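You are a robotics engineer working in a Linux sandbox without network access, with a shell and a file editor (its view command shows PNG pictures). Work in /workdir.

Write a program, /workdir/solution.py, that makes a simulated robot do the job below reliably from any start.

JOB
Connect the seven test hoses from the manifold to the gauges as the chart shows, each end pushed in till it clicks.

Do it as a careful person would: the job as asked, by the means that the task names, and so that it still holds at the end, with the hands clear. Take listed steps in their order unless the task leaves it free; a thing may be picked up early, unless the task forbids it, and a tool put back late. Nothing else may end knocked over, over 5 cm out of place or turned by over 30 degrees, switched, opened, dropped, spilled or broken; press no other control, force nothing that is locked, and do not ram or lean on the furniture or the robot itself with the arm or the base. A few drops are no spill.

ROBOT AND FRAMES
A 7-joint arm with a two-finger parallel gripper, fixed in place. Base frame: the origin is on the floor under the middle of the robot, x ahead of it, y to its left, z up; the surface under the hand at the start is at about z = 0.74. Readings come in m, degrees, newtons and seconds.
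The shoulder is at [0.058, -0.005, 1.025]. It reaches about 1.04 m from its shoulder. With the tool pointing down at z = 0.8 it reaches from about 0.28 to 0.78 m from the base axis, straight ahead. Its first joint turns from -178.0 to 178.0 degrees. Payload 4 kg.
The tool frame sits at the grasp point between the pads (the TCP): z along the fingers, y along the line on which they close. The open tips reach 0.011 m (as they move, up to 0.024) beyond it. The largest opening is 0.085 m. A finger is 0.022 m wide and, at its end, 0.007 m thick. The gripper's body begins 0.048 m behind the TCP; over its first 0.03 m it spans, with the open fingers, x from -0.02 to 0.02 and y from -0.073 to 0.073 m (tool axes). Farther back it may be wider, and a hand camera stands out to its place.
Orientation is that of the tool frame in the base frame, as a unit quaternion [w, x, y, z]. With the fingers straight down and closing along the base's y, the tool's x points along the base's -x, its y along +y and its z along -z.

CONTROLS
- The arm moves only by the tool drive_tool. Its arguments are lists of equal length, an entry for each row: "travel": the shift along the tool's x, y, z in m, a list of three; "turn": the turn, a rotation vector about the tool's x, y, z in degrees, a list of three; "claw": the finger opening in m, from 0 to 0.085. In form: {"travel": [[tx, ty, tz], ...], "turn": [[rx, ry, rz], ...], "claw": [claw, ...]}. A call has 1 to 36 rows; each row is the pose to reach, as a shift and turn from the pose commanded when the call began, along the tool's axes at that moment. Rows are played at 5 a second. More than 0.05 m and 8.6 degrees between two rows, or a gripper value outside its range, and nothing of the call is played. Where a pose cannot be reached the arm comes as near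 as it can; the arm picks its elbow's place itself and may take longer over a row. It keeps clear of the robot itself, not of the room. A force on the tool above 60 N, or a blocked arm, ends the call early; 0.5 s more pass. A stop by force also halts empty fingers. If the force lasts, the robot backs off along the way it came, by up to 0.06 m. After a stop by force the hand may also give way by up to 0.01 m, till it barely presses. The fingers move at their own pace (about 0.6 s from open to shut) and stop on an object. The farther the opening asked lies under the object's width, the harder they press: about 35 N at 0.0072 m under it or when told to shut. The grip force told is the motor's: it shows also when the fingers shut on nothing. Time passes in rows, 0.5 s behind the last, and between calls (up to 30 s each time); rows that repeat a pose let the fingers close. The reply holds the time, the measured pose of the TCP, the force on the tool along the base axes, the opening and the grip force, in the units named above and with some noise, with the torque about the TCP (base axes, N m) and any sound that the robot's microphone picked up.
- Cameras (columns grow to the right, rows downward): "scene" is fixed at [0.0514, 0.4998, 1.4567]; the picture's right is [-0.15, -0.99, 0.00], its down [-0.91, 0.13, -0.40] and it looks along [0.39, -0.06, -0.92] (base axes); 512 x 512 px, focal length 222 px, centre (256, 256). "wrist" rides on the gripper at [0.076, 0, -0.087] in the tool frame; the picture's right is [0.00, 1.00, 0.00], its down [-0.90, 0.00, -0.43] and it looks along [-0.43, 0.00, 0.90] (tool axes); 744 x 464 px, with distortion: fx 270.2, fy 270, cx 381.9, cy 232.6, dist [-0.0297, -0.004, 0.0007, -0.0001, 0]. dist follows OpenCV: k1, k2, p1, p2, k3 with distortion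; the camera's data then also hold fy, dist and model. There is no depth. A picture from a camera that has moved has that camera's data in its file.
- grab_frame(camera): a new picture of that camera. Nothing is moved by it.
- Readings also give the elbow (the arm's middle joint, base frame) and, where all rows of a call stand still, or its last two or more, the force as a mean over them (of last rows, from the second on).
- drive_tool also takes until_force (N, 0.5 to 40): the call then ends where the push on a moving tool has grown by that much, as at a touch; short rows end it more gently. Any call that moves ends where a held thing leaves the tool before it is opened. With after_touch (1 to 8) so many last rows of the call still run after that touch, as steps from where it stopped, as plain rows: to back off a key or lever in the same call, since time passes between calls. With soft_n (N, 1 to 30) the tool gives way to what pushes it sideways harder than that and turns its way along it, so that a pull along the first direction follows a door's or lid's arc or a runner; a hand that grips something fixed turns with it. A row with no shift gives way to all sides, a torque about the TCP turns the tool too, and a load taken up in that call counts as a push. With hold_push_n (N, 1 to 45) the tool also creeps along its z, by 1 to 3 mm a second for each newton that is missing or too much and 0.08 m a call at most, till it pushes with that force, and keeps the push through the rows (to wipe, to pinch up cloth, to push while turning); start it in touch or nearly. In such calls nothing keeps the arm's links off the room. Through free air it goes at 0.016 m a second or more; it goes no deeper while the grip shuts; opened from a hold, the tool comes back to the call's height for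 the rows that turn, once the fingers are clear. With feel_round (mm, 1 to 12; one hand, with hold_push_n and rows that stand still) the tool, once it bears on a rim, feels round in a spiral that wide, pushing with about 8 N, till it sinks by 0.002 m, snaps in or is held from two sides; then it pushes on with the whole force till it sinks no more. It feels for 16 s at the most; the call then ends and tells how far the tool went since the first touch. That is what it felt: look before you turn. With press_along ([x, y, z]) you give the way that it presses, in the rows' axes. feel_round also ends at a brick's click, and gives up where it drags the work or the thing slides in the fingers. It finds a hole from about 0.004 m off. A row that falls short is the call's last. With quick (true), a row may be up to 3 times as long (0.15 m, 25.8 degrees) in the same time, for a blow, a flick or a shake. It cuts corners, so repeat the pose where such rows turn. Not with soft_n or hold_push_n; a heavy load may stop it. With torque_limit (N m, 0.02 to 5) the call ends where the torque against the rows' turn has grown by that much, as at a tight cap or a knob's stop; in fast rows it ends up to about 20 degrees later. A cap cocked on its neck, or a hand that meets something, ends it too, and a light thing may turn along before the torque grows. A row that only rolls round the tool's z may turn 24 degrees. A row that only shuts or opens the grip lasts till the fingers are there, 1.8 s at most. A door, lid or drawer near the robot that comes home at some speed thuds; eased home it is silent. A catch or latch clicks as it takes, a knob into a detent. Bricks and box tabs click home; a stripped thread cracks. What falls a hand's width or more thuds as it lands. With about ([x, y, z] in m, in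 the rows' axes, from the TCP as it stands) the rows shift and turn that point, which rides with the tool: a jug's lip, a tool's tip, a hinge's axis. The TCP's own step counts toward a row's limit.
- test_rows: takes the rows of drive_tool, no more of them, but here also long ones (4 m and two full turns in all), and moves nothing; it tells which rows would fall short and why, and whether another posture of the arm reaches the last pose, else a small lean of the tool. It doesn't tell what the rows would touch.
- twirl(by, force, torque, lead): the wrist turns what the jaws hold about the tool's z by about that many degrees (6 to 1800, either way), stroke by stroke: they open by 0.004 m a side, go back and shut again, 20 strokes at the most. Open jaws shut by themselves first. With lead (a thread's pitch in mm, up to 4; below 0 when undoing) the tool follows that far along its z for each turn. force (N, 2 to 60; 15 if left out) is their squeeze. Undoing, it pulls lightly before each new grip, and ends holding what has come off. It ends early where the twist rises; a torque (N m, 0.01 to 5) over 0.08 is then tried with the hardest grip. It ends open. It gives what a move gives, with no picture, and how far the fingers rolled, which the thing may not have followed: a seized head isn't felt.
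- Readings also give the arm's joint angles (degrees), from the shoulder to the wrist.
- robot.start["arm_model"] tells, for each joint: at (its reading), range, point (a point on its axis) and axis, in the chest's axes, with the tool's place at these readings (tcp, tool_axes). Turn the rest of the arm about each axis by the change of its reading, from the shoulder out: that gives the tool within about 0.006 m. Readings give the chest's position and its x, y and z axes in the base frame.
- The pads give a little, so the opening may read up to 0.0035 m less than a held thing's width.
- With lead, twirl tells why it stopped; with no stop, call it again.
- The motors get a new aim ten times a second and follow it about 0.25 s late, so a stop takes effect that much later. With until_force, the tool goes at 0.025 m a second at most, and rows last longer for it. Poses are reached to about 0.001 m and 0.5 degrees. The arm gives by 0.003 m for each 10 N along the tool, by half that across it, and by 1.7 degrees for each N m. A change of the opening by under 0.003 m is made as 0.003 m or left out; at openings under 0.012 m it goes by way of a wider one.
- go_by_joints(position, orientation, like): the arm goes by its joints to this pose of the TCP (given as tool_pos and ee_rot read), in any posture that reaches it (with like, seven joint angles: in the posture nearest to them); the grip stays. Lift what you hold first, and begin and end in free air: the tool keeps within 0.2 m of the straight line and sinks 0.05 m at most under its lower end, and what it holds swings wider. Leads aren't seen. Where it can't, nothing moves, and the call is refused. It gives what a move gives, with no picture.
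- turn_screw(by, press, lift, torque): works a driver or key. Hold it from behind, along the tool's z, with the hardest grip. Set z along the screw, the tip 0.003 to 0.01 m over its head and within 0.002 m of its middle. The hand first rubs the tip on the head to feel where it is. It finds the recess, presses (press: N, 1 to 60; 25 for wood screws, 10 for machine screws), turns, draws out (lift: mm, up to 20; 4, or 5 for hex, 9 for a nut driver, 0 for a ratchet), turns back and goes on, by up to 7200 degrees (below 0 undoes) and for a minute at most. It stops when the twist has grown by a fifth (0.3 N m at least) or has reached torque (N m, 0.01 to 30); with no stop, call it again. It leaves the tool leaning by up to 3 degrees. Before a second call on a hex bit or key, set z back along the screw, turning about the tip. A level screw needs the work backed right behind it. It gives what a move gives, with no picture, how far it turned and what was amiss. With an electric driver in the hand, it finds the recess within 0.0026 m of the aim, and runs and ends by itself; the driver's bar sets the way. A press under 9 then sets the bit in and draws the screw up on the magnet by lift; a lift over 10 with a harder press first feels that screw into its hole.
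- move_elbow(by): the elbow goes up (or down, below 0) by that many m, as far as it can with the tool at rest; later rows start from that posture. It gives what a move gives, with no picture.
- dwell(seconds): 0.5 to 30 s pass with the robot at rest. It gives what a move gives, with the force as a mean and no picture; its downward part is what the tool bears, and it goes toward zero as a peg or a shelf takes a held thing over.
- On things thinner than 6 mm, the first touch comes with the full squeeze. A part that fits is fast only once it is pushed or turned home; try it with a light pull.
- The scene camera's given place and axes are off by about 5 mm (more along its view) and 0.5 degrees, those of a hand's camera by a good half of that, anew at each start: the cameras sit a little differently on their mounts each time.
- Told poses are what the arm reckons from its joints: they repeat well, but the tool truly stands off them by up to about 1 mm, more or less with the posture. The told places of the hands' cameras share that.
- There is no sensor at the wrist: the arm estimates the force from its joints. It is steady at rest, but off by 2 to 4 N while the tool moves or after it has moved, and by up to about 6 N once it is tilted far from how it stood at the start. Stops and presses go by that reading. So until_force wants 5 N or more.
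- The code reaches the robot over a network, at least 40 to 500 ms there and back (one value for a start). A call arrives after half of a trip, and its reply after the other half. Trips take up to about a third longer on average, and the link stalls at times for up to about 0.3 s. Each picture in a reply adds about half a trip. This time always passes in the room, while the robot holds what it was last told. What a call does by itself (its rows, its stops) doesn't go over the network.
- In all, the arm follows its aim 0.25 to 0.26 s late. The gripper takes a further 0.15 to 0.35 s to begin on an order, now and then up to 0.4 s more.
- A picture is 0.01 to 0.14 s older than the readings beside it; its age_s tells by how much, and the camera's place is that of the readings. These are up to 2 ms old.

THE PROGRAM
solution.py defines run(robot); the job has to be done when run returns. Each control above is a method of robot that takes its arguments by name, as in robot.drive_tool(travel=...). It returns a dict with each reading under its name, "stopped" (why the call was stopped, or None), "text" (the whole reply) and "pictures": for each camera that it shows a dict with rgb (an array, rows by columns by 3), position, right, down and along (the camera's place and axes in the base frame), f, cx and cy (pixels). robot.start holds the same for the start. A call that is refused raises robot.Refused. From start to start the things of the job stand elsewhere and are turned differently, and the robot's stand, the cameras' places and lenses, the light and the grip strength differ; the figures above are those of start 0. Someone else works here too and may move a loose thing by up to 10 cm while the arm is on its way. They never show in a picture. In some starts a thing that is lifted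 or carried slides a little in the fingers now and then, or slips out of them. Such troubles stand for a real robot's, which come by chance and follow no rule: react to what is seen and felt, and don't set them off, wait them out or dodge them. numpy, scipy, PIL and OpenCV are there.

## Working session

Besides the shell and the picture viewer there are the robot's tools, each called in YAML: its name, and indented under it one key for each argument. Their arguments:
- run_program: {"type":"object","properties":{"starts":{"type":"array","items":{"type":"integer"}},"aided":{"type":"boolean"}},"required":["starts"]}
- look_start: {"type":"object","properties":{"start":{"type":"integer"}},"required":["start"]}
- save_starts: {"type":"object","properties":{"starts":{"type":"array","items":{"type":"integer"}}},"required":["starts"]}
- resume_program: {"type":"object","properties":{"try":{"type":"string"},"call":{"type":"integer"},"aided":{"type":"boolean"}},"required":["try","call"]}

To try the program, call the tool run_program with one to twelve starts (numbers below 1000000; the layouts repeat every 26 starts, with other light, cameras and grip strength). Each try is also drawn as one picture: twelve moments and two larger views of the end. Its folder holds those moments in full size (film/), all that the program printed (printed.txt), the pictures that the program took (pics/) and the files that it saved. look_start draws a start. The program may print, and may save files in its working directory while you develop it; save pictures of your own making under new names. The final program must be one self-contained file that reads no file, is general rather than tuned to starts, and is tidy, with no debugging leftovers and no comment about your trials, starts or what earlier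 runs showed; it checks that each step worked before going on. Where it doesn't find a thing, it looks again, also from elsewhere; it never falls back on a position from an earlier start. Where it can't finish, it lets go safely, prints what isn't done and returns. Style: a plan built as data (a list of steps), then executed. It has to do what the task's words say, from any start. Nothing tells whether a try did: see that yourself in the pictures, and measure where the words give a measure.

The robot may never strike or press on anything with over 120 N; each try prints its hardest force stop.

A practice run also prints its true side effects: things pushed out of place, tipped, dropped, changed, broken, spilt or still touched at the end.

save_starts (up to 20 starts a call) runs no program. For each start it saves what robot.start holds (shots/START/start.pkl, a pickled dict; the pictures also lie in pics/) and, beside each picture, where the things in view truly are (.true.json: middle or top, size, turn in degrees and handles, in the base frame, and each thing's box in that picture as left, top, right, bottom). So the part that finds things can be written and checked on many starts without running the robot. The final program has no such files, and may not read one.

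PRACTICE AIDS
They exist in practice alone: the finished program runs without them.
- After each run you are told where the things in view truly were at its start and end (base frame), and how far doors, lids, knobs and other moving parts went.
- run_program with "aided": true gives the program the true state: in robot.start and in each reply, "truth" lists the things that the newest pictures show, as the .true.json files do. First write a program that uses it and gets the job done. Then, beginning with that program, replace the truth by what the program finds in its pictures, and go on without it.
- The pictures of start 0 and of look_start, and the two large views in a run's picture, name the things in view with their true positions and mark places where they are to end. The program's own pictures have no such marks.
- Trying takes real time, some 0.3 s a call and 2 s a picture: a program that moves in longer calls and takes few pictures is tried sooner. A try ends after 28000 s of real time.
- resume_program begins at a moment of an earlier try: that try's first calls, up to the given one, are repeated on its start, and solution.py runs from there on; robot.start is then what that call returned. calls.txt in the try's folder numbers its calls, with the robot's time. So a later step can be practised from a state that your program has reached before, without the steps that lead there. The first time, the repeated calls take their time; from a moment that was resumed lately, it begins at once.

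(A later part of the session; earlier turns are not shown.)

```bash
cd /workdir && cat src/h_finder* src/e2_grasp*
```

```text
# ---------------------------------------------------------------- looking for things

SURE = 2.15


def trimmed(hose):
    """A hose less the plugs that are in doubt."""
    return hose._replace(plugs=[plug for plug in hose.plugs if plug.score > 0.5])


def end_rating(hose):
    """How sure the free plug of a hose that is seated at one end is: about 1.2 for a true one."""
    return sum(plug.score + 0.4 * hose.seen[-22:].mean() + 0.25 * hose.seen.mean() for plug in hose.plugs)


class Finder:
    """Keeps the room up to date by looking at it."""

    def __init__(self, mover):
        self.arm, self.mover = mover.arm, mover

    @property
    def room(self):
        return self.mover.room

    @property
    def bench(self):
        return self.room.bench

    def find_bench(self):
        """Find the ports, and from them how the hand camera sits on its mount."""
        arm, mover = self.arm, self.mover
        mover.room = Room(spot_gauge_box(arm.look("scene"))[0])
        overview = mover.view(self.bench.world([0, 0.08, 0.38]), self.bench.ports, self.bench.ey)
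        bench, score = match_ports(overview, self.bench) if overview else (None, 0)
        if score < 0.25:
            raise Setback("the ports are not where the gauge box seemed to be")
        mover.room = Room(bench)
        spots = (((-0.1, 0.05, 0.24), (-0.7, 0.7)), ((0, 0.11, 0.22), (0, 1)), ((0.1, 0.05, 0.24), (0.7, 0.7)),
                 ((0, -0.05, 0.26), (0, 1)))
        pictures = [mover.view(bench.world(spot), bench.ports, bench.axes[:, :2] @ facing) for spot, facing in spots]
        bench, arm.mount = calibrate([overview, *filter(None, pictures)], bench)
        mover.room = Room(bench)
        table = lattice(bench.world([0, 0.05, 0]), bench.ex, bench.ey, 0.4, 0.1, 0.005)
        uv = overview.project(table[abs(bench.local(table)[..., 0]) > 0.2])
        grey = np.median(sample(overview.rgb, uv[overview.shows(uv)]), 0)
        arm.balance = arm.balance * grey.mean() / grey

    def survey(self, colours):
        """Look over both sides of the bench for these loose hoses, and farther out while one is in doubt."""
        bench, found = self.bench, {}
        near = ((0.3, -0.13), (0.18, -0.04), (0.32, 0.04), (0.18, 0.11), (0.3, 0.19))
        far = ((0.42, 0.02), (0.44, 0.17), (0.36, 0.29), (0.22, 0.26))
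        for side, spots in ((-1, near[::-1]), (1, near), (1, far), (-1, far)):
            wanted = [colour for colour in colours if spots is not far or rating(found.get(colour)) < SURE]
            pictures = []
            for x, y in spots if wanted else []:
                strip = lattice(bench.world([side * (x + 0.26) / 2, y, 0]), bench.ex, bench.ey, 0.16, 0.08, 0.04)
                pictures += self.mover.views([bench.world([side * x, y, 0.27])], strip.reshape(-1, 3), bench.ey)
            for colour in wanted:
                hose = find_hose(pictures, colour, bench)
                if rating(hose) > rating(found.get(colour)) and (rating(hose) > 1.9 or hose.plugs[0].score > 0.62):
                    found[colour] = hose
        self.room.hoses.update({colour: trimmed(hose) for colour, hose in found.items()})
        return found

    def refresh(self, pictures, spared):
        """Find again those loose hoses that the pictures no longer show where they were."""
        for colour, hose in list(self.room.hoses.items()):
            if colour != spared and not self.room.anchors(colour):
                seen = np.sum([picture.shows(picture.project(hose.points)) for picture in pictures], 0) > 1
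                match = hose_match(pictures, colour, hose.points, unit(np.gradient(hose.points, axis=0)))
                if seen.sum() > 15 and (match[seen] < 0.2).mean() > 0.35:
                    hose = find_hose(pictures, colour, self.bench)
                    if rating(hose) > SURE:
                        self.room.hoses[colour] = trimmed(hose)

    def look_around(self, middle, region, facing, height, radius, count):
        """Pictures of a region from spots on a ring above its middle."""
        angles = np.arctan2(facing[1], facing[0]) + np.pi / 2 + np.arange(count) * 2 * np.pi / count
        return self.mover.views([*(at_height(middle, height) + radius * heading(angles))], region, facing)

    def locate_loose(self, colour):
        """Find a loose hose where it was last known, else anywhere. Gives the pictures that show it."""
        room, bench = self.room, self.bench
        for height, sure, ceiling in ((0.2, SURE, 0.012), (0.3, SURE, 0.08), (None, None, None), (0.22, 1.75, 0.08)):
            hose = room.hoses.get(colour)
            if height is None:
                self.survey([colour])
            elif hose:
                tips = [tip_of(plug) for plug in hose.plugs]
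                middle = np.mean([*tips, hose.points.mean(0)], 0)
                facing = unit(sum(plug.way for plug in hose.plugs) + 0.7 * bench.ey)
                region = np.vstack([hose.points[::8], *tips * 3])
                if not tips:
                    height, region = height + 0.05, np.vstack([region + 0.06 * heading(k * np.pi / 2) for k in range(4)])
                pictures = self.look_around(middle, region, facing, height, 0.4 * height, 2 if height < 0.27 else 3)
                hose = find_hose(pictures, colour, bench, ceiling)
                if rating(hose) > 1.75:
                    room.hoses[colour] = trimmed(hose)
                if rating(hose) > sure:
                    self.refresh(pictures, colour)
                    return pictures
        raise Setback(f"the {colour} hose was not found")

    def free_ends(self, pictures, colour, port):
        """The ways in which a hose may run from its seated end: as traced from there, and from each plug in sight."""
        hose = follow_hose(pictures, colour, self.room.seated_plug(port), 0.13)
        hoses = [hose._replace(plugs=hose.plugs[1:])]
        for plug in find_plugs(pictures, colour, self.bench)[:2]:
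            if 0.03 < np.linalg.norm(plug.centre - self.bench.ports[port]) < 0.39:
                points, seen = trace_hose(pictures, colour, plug.centre - 0.025 * plug.way, -plug.way, 0.13, self.room.ferrule(port))
                hoses.append(Hose(points[::-1], seen[::-1], [plug]))
        return [hose._replace(plugs=[plug for plug in hose.plugs if plug.score > 0.68 or not self.deceptive(plug.centre)])
                for hose in hoses]

    def deceptive(self, point):
        """Whether a plug at a point would be on the fixtures, in the air, or where the fingers have found none before."""
        return (self.bench.surface(point) > TABLE or point[2] > TABLE + 0.035
                or any(np.linalg.norm(point - miss) < 0.02 for miss in self.room.misses))

    def locate_free_end(self, colour, port):
        """Follow a hose from its seated end to its other plug. Gives the pictures that show it."""
        bench, room, top = self.bench, self.room, self.bench.ports[port]
        end = room.hoses[colour].points[-1]
        away = unit((end - top) * [1, 1, 0])
        side = np.cross(UP, away)
        region = np.array([end + along * away + beside * side for along in (-0.08, 0, 0.08) for beside in (-0.07, 0.07)]
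                          + [top, top + 0.12 * UP, (top + end) / 2 + 0.1 * UP])
        pictures = self.mover.views([at_height(end, 0.26) - 0.03 * away + 0.09 * k * side for k in (-1, 1)], region, bench.ey)
        for attempt in range(4):
            hoses = self.free_ends(pictures, colour, port)
            hose = max(hoses, key=end_rating)
            if end_rating(hose) > 0.87 and hose.plugs[0].score > 0.6 - 0.03 * attempt:
                break
            rooted = hoses[0].seen[:25].mean() > 0.35
            hose = hoses[0]._replace(plugs=[])
            if attempt == 3 and not rooted:
                raise Setback(f"the free end of the {colour} hose was not found")
            if attempt < 3:
                middle = hose.points[-3] if rooted else top + 0.14 * heading(attempt * 2.1 + bench.yaw)
                region = lattice(middle, bench.ex, bench.ey, 0.08, 0.08, 0.08).reshape(-1, 3)
                height = 0.22 + 0.04 * attempt if rooted else 0.36
                pictures = pictures[-4:] + self.look_around(middle, region, heading(bench.yaw + attempt), height, 0.09, 2)
        room.hoses[colour] = hose
        self.refresh(pictures, colour)
        return pictures

    def find_pulled_plugs(self):
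        """After plugs were heard to come out, find the ports that have lost them."""
        bench, room = self.bench, self.room
        spots = [bench.world([x, y, 0.33]) for x, y in ((-0.13, -0.06), (0, -0.1), (0.13, -0.06), (0.17, 0.12), (-0.17, 0.12))]
        pictures = self.mover.views(spots, bench.ports, bench.ey)
        holes = {port: sum(spot_port(picture, bench.ports[port], 0.003) is not None for picture in pictures)
                 for port in room.seated}
        for port in sorted(holes, key=holes.get, reverse=True)[:self.arm.pops]:
            if holes[port] > 1:
                del room.seated[port]
        self.arm.pops = 0

    def doubtful_plugs(self):
        """The ports whose plugs, seen from the side, stand out or do not show."""
        bench, room = self.bench, self.room
        plugs = [(colour, room.seated_plug(port)) for port, colour in room.seated.items()]
        region = np.array([plug.centre for _, plug in plugs])
        spots = bench.world([[side * x, y, 0.19] for side in (-1, 1)
                             for x, y in ((0.08, -0.15), (0.19, -0.11), (0.26, 0.01))[::side]])
        pictures = [self.mover.view(spot, region, spot - region.mean(0), -0.6) for spot in spots]
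        rises, scores = plug_rises([*filter(None, pictures)], plugs)
        return [port for port, rise, score in zip(room.seated, rises, scores) if rise > 0.0018 or score < 0.2]

    def locate(self, colour):
        ports = self.room.anchors(colour)
        return self.locate_free_end(colour, ports[0]) if ports else self.locate_loose(colour)


# ---------------------------------------------------------------- grasps

Grasp = namedtuple("Grasp", "tilt roll depth claw flip")
READY = 0.03
FINGERTIP = 0.0244
PAD = np.array([-0.006, 0, 0.021])
SQUARE = Grasp(np.radians(56), 0, 0, 0.028, 1)


def grasp_pose(plug, grasp):
    """The tool pose that takes a plug by its hexagon, leaning back over the hose. Either may be arrays.

    The depth tells how far the gripping point of the pads lies past the plug's axis.
    """
    tilt, roll, depth, _, flip = (np.asarray(value, float)[..., None] for value in grasp)
    side, up = across(plug.way)
    normal = np.cos(roll) * up + np.sin(roll) * side
    axes = frame(np.sin(tilt) * plug.way - np.cos(tilt) * normal, flip * (np.cos(tilt) * plug.way + np.sin(tilt) * normal))
    return Pose(plug.centre - depth * normal - axes @ PAD, axes)


def settled(plug):
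    """A plug that seems to lie flat on the table, laid exactly so."""
    if abs(plug.way[2]) > 0.1 or plug.centre[2] > TABLE + 0.0105:
        return plug
    return Plug(at_height(plug.centre, 0.0075), unit(plug.way * [1, 1, 0]), plug.score)


def in_tool(plug, tool):
    return Plug(tool.R.T @ (plug.centre - tool.p), tool.R.T @ plug.way, plug.score)


def in_base(held, tool):
    return Plug(tool.p + (tool.R @ held.centre[..., None])[..., 0], (tool.R @ held.way[..., None])[..., 0], held.score)


def tip_of(plug):
    return plug.centre + 0.025 * plug.way


def holding(held, tip, way, lean):
    """The tool pose that puts a held plug's tip at a place, pointing one way, with the hand on the side of lean."""
    axes = frame(way, lean) @ frame(held.way, -UP).T
    return Pose(tip - axes @ tip_of(held), axes)


def pushing_grip():
    """A plug in the tool frame when the fingers are shut on its ferrule, their corners behind the hexagon."""
    way = np.array([np.sin(np.radians(40)), 0, np.cos(np.radians(40))])
    return Plug(np.array([0.011, 0, FINGERTIP]) + 0.012 * way, way, 1.0)
```

```bash
cd /workdir && cat src/e1_hose*
```

```text
# ---------------------------------------------------------------- hoses and plugs

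LOOSE_CUES = {"hex outline": 0.2, "hex ridges": 0.1, "hex end": 0.1, "hex blots": -0.2, "nose": 0.1, "tip": 0.05,
              "ferrule": 0.1, "hose edges": 0.1, "collar edge": 0.05, "hose": 0.25, "collar": 0.1, "collar ends": 0.15,
              "tinted ferrule": -0.12, "tinted hex": -0.08}
HELD_CUES = {"hex ridges": 0.25, "hex end": 0.15, "hex back": 0.1, "hex blots": -0.25, "nose": 0.25, "tip": 0.1,
             "ferrule": 0.1, "ferrule end": 0.08, "hose edges": 0.05, "collar sides": 0.07}
SEATED_CUES = {"hex end": 0.3, "collar": 0.2, "collar ends": 0.15, "ferrule end": 0.1, "collar sides": 0.1,
               "hex outline": 0.1, "tinted ferrule": -0.08, "hex blots": -0.07, "tinted hex": -0.04}


def across(way, upward=UP):
    """Two unit vectors square to a direction: one sideways, one upward."""
    first = unit(np.cross(upward + [1e-4, 2e-4, 0], way))
    return first, np.cross(way, first)


def hose_match(pictures, colour, points, ways):
    """How well the pictures show a hose of this colour running through points, from 0 to 1."""
    total, weight = 0.0, 0.0
    for picture in pictures:
        side = 0.005 * unit(np.cross(ways, points - picture.position))
        uv = picture.project(np.stack([points, points + side, points - side]))
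        middle, left, right = sample(picture.tint(colour), uv)
        seen = picture.shows(uv[0])
        total = total + seen * np.sqrt(np.clip(middle - 0.8 * np.maximum(left, right), 0, 1) + 0.01)
        weight = weight + seen
    return ((total + 0.15) / (weight + 0.6)) ** 2


def trace_hose(pictures, colour, start, way, ceiling, goal=None, step=0.006, beam=300):
    """Follow a hose in space from one ferrule, perhaps to a known upright one. Gives its points and how well each showed."""
    bends = np.radians([0] + [9] * 6 + [19] * 6 + [31] * 6)[:, None]
    around = np.radians([0] + [*range(0, 360, 60), *range(30, 360, 60), *range(0, 360, 60)])[:, None]
    paths, seen, ways, gain = start[None, None], np.ones((1, 1)), way[None], np.zeros(1)
    for left in np.arange(round(HOSE_LENGTH / step))[::-1] * step:
        first, second = (axis[:, None] for axis in across(ways))
        ways = np.cos(bends) * ways[:, None] + np.sin(bends) * (np.cos(around) * first + np.sin(around) * second)
        points = paths[:, -1, None] + step * ways
        match = hose_match(pictures, colour, points, ways)
        height = points[..., 2] - TABLE
        astray = 100 * over(0.002, height) + 8 * over(height, ceiling)
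        if goal is not None:
            to_goal = goal + min(left, 0.018) * UP - points
            detour = 0.02 * (1 - dot(unit(to_goal), ways)) * (left > 0.03)
            astray += 15 * over(np.linalg.norm(to_goal, axis=-1) + detour, over(left, 0.018) + 0.008)
        gain = (gain[:, None] + 0.7 * np.tanh(match / 0.4) - 0.9 * bends[:, 0] ** 2 - astray).ravel()
        points, ways, match = points.reshape(-1, 3), ways.reshape(-1, 3), match.ravel()
        order = np.argsort(-gain)[:8 * beam]
        cells = np.round(np.c_[points[order] / 0.0025, ways[order] / 0.3]) @ 307.0 ** np.arange(6)
        keep = order[np.sort(np.unique(cells, return_index=True)[1])[:beam]]
        parents = keep // len(bends)
        paths = np.concatenate([paths[parents], points[keep, None]], 1)
        seen, ways, gain = np.c_[seen[parents], match[keep]], ways[keep], gain[keep]
    return paths[0], seen[0]


def plug_cues(picture, colour, centre, way, roll, weights, upward=UP):
    """For plug poses, how well one picture shows their outline and colours, and what its word is worth.

    At a roll of zero, a flat of the hexagon faces upward.
    """
    sight = centre - picture.position
    side = unit(np.cross(way, sight))
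    front = np.cross(way, side)
    axes = np.stack([way, side, front], 1) / 1000
    pixel = np.linalg.norm(sight, axis=1)[:, None, None] / picture.focal[0]
    first, second = across(way, upward)
    twist = (roll + np.arctan2(dot(front, first), dot(front, second)) + np.pi / 6) % (np.pi / 3) - np.pi / 6
    twist = np.degrees(twist)[:, None]

    def surface(along, radius, angle):
        """Points on the plug: mm along it, mm from its axis, degrees from the side that faces the camera."""
        local = np.broadcast_arrays(along, radius * np.sin(np.radians(angle)), radius * np.cos(np.radians(angle)))
        return centre[:, None] + np.stack(local, -1) @ axes

    def contrast(one, other):
        uv = picture.project(np.stack([one, other]))
        one, other = sample(picture.tones(), uv)
        seen = picture.shows(uv).all(0)
        jump = np.linalg.norm(((one - other) * seen[..., None]).sum(1), axis=1) / np.maximum(seen.sum(1), 1)
        return np.where(seen.any(1), jump / (jump + 0.2), 0.4)

    def edge(points, normal):
        return contrast(points + pixel * normal[:, None], points - pixel * normal[:, None])

    def sides(along, radius, angles=(-90, 90)):
        return np.mean([edge(surface(np.array(along), radius, angle), side) for angle in angles], 0)

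    def tint(along, radius, angle):
        uv = picture.project(surface(np.array(along), np.array(radius), np.array(angle)))
        return np.where(picture.shows(uv), np.minimum(sample(picture.tint(colour), uv), 1), 0.4).mean(1)

    def face(along, angles):
        """Points on the hexagon's flats."""
        angles = np.array(angles)
        return surface(along, 7.5 / np.cos(np.radians((angles + 30) % 60 - 30)), twist + angles)

    stub, hexagon = [-27.5, -30, -33], [-6, -1, 5, 10]
    cues = {
        "hex outline": lambda: sides(hexagon, 8.66, (twist - 90, twist + 90)),
        "hex ridges": lambda: (sides([-6, -3, 0], 8.66, (twist - 30, twist + 30))
                               + sides([4, 7, 10], 8.66, (twist - 30, twist + 30))) / 2,
        "hex end": lambda: np.mean([edge(face(12.2, [a - 12, a + 12]), way) for a in (-60, 0, 60)], 0),
        "hex back": lambda: np.mean([edge(face(-8.2, [a - 12, a + 12]), way) for a in (-60, 0, 60)], 0),
        "hex blots": lambda: np.mean([contrast(face(a, [b]), face(a + 5, [-b])) for a in (-6, -1, 5) for b in (-15, 15)], 0),
        "nose": lambda: sides([17, 19, 21, 23], 3.5),
        "tip": lambda: edge(surface(25, 2.6, np.array([-40, 0, 40])), way),
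        "ferrule": lambda: sides([-23, -20, -17], 4.4),
        "ferrule end": lambda: edge(surface(-24.6, 4.4, np.array([-50, -25, 0, 25, 50])), way),
        "hose edges": lambda: sides(stub, 2.3),
        "collar edge": lambda: edge(face(-8.5, [-55, -28, 0, 28, 55]), way),
        "collar sides": lambda: sides([-11.7, -10.3], 6),
        "hose": lambda: tint(stub, 0, 0) - 0.8 * np.maximum(tint(stub, 6, -90), tint(stub, 6, 90)),
        "collar": lambda: tint(-11, 6, [-30, 0, 30]),
        "collar ends": lambda: np.minimum(tint(-11, 6, [-55, -70]), tint(-11, 6, [55, 70])),
        "tinted ferrule": lambda: tint([-22.5, -22.5, -20, -20], 4.4, [-15, 15, -30, 30]),
        "tinted hex": lambda: tint([-5, -5, -5, 3], 7.5, [-40, 0, 40, 0]),
    }
    in_view = picture.shows(picture.project(surface(np.arange(-30, 30, 10), 0, 0))).mean(1)
    score = sum(weight * cues[name]() for name, weight in weights.items())
    return score, in_view ** 2 / np.maximum(pixel[:, 0, 0], 0.0007)


def plug_match(pictures, colour, centre, way, roll, weights=LOOSE_CUES):
    """How well plug poses explain the pictures: about 0.7 for a plug, under 0.45 for anything else."""
    total, weight = 0.0, 250.0
    for picture in pictures:
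        if picture.shows(picture.project(centre)).any():
            score, worth = plug_cues(picture, colour, centre, way, roll, weights)
            total, weight = total + worth * score, weight + worth
    return total / weight + np.zeros(len(centre))


def climb(score, spread, rounds, count):
    """The values that score best, found by sampling around the best so far."""
    random = np.random.default_rng(0)
    mean, cover = np.zeros(len(spread)), np.diag(np.square(spread))
    for _ in range(rounds):
        tries = random.multivariate_normal(mean, cover, count)
        scores = score(tries)
        best = tries[np.argsort(-scores)[:count // 8]]
        cover = 0.75 * (best - mean).T @ (best - mean) / len(best) + 0.15 * cover
        mean = best.mean(0)
    return mean, float(scores.max())


def varied(plug, changes, upward=UP):
    """Centres and directions of a plug shifted along, beside and above itself and turned sideways and upward."""
    axes = np.stack([plug.way, *across(plug.way, upward)])
    return plug.centre + changes[..., :3] @ axes, unit(plug.way + changes[..., 3:5] @ axes[1:])


def fit_plug(pictures, colour, guess, spread=1.0, count=160):
    """Refine the pose of a loose plug."""
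    def score(changes):
        centres, ways = varied(guess, changes)
        lowest = centres[:, 2] + np.minimum(0.013 * ways[:, 2] - 0.006, 0.025 * ways[:, 2] - 0.002)
        return plug_match(pictures, colour, centres, ways, changes[:, 5]) - 30 * np.maximum(TABLE - lowest, 0)

    change, best = climb(score, np.r_[spread * np.array([0.003, 0.0015, 0.0015, 0.14, 0.14]), 0.5], 9, count)
    return Plug(*varied(guess, change), best)


def fit_held(picture, guess, play):
    """Refine the pose (tool frame) of a plug in the fingers. Toward the camera it is given only some play."""
    spread = np.array([0.003, 0.0005, 0.001 * play, 0.07 * play, 0.1 * play, 0.25])
    vary = partial(varied, guess._replace(centre=guess.centre * [1, 0, 1]), upward=np.array([1.0, 0, 0]))

    def score(changes):
        centres, ways, _ = in_base(Plug(*vary(changes), 0), picture.tool)
        match = plug_cues(picture, None, centres, ways, changes[:, 5], HELD_CUES, picture.tool.R[:, 0])[0]
        return match - 0.004 * np.square(changes / spread).sum(1)

    change, best = climb(score, spread, 14, 1200)
    return Plug(*vary(change), best)


def plug_rises(pictures, plugs):
    """How far upright plugs, given with their colours, stand over their places, and how well they show there.

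    What all plugs in a picture have in common is put down to the camera.
    """
    step, count = 0.00025, 53
    beside, rise, roll = combinations([-0.001, 0, 0.001], (np.arange(count) - 16) * step, [0, 0.35, 0.7])
    total, weight = np.zeros((len(plugs), count - 12)), np.full((len(plugs), 1), 100.0)
    for picture in pictures:
        curves, worths = [], []
        for colour, plug in plugs:
            side = unit(np.cross(UP, plug.centre - picture.position))
            centres = plug.centre + rise[:, None] * UP + beside[:, None] * side
            score, worth = plug_cues(picture, colour, centres, np.tile(plug.way, (len(rise), 1)), roll, SEATED_CUES, side)
            curves.append(worth.min() * score.reshape(count, -1).max(1))
            worths.append([worth.min()])
        bias = np.sum(curves, 0)[10:23].argmax()
        total, weight = total + np.array(curves)[:, bias:bias + count - 12], weight + worths
    return (total.argmax(1) - 10) * step, (total / weight).max(1)


def best_plugs(pictures, colour, centres, ways, count):
    """The best few distinct plugs among many guesses, each refined."""
    score = plug_match(pictures, colour, centres, ways, 0.0)
    plugs = []
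    while len(plugs) < count and score.max() > 0:
        k = score.argmax()
        plugs.append(fit_plug(pictures, colour, Plug(centres[k], ways[k], 0)))
        score[(np.linalg.norm(centres - centres[k], axis=1) < 0.012) & (ways @ ways[k] > 0.7)] = 0
    return sorted(plugs, key=lambda plug: -plug.score)


def follow_hose(pictures, colour, plug, ceiling):
    """The hose that leaves a known plug, with the plug at its other end: in line with it, or else behind a kink."""
    points, seen = trace_hose(pictures, colour, plug.centre - 0.025 * plug.way, -plug.way, ceiling)
    random, plugs = np.random.default_rng(0), []
    for count, kink, doubt, kept in ((900, 0.2, 0.001, 2), (5000, 1.0, 0.003, 4)):
        ends = random.integers(len(points) - 9, len(points), count)
        ways = unit(unit(points[ends] - points[ends - 2]) + random.normal(0, kink, (count, 3)))
        centres = points[ends] + ways * random.uniform(0.022, 0.04, (count, 1)) + random.normal(0, doubt, (count, 3))
        plugs = sorted(plugs + best_plugs(pictures, colour, centres, ways, kept), key=lambda plug: -plug.score)[:1]
        if plugs and plugs[0].score > 0.55 or seen.mean() < 0.45:
            break
    return Hose(points, seen, [plug] + plugs)


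def rating(hose):
    """How sure a found hose is: about 3 for a true one."""
    return 2 * hose.seen.mean() + sum(plug.score for plug in hose.plugs) if hose else 0.0


def tinted(pictures, colour, points):
    """Those of the points that two or more pictures show, mostly in this colour."""
    tint, seen = np.zeros((2, len(points)))
    for picture in pictures:
        uv = picture.project(points)
        tint, seen = tint + sample(picture.tint(colour) * picture.clear, uv), seen + picture.shows(uv)
    return points[(tint > 0.35 * (0.5 + seen)) & (seen > 1)]


def find_plugs(pictures, colour, bench):
    """The likeliest plugs of this colour that lie or lean anywhere on the bench. Lettering passes for black and white."""
    grid = lattice(bench.world([0, 0.11, 0]), bench.ex, bench.ey, 0.6, 0.33, 0.0025).reshape(-1, 3)
    grid[:, 2] = bench.surface(grid)
    grid = grid[(grid[:, 2] == TABLE) | (colour in HUES)]
    grid = np.vstack([tinted(pictures, colour, grid + height * UP) for height in np.arange(0.005, 0.045, 0.007)])
    ways = heading(np.radians(np.arange(0, 360, 15.0)))
    points, ways = np.repeat(grid, len(ways), 0), np.tile(ways, (len(grid), 1))
    slope = over(points[:, 2] - bench.surface(points), 0.005)[:, None] / 0.05
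    ways = np.sqrt(1 - slope ** 2) * ways - slope * UP
    for back in (0, 0.007, 0.014):
        if len(points):
            keep = hose_match(pictures, colour, points - back * ways, ways) > 0.25
            points, ways = points[keep], ways[keep]
    plugs = best_plugs(pictures, colour, points + 0.028 * ways + 0.001 * UP, ways, 5) if len(points) else []
    return [plug for plug in plugs if plug.score > 0.42]


def find_hose(pictures, colour, bench, ceiling=0.012):
    """A loose hose of this colour anywhere on the bench, or None."""
    hoses = [follow_hose(pictures, colour, plug, ceiling) for plug in find_plugs(pictures, colour, bench)[:3]]
    return max(hoses, key=rating, default=None)
```

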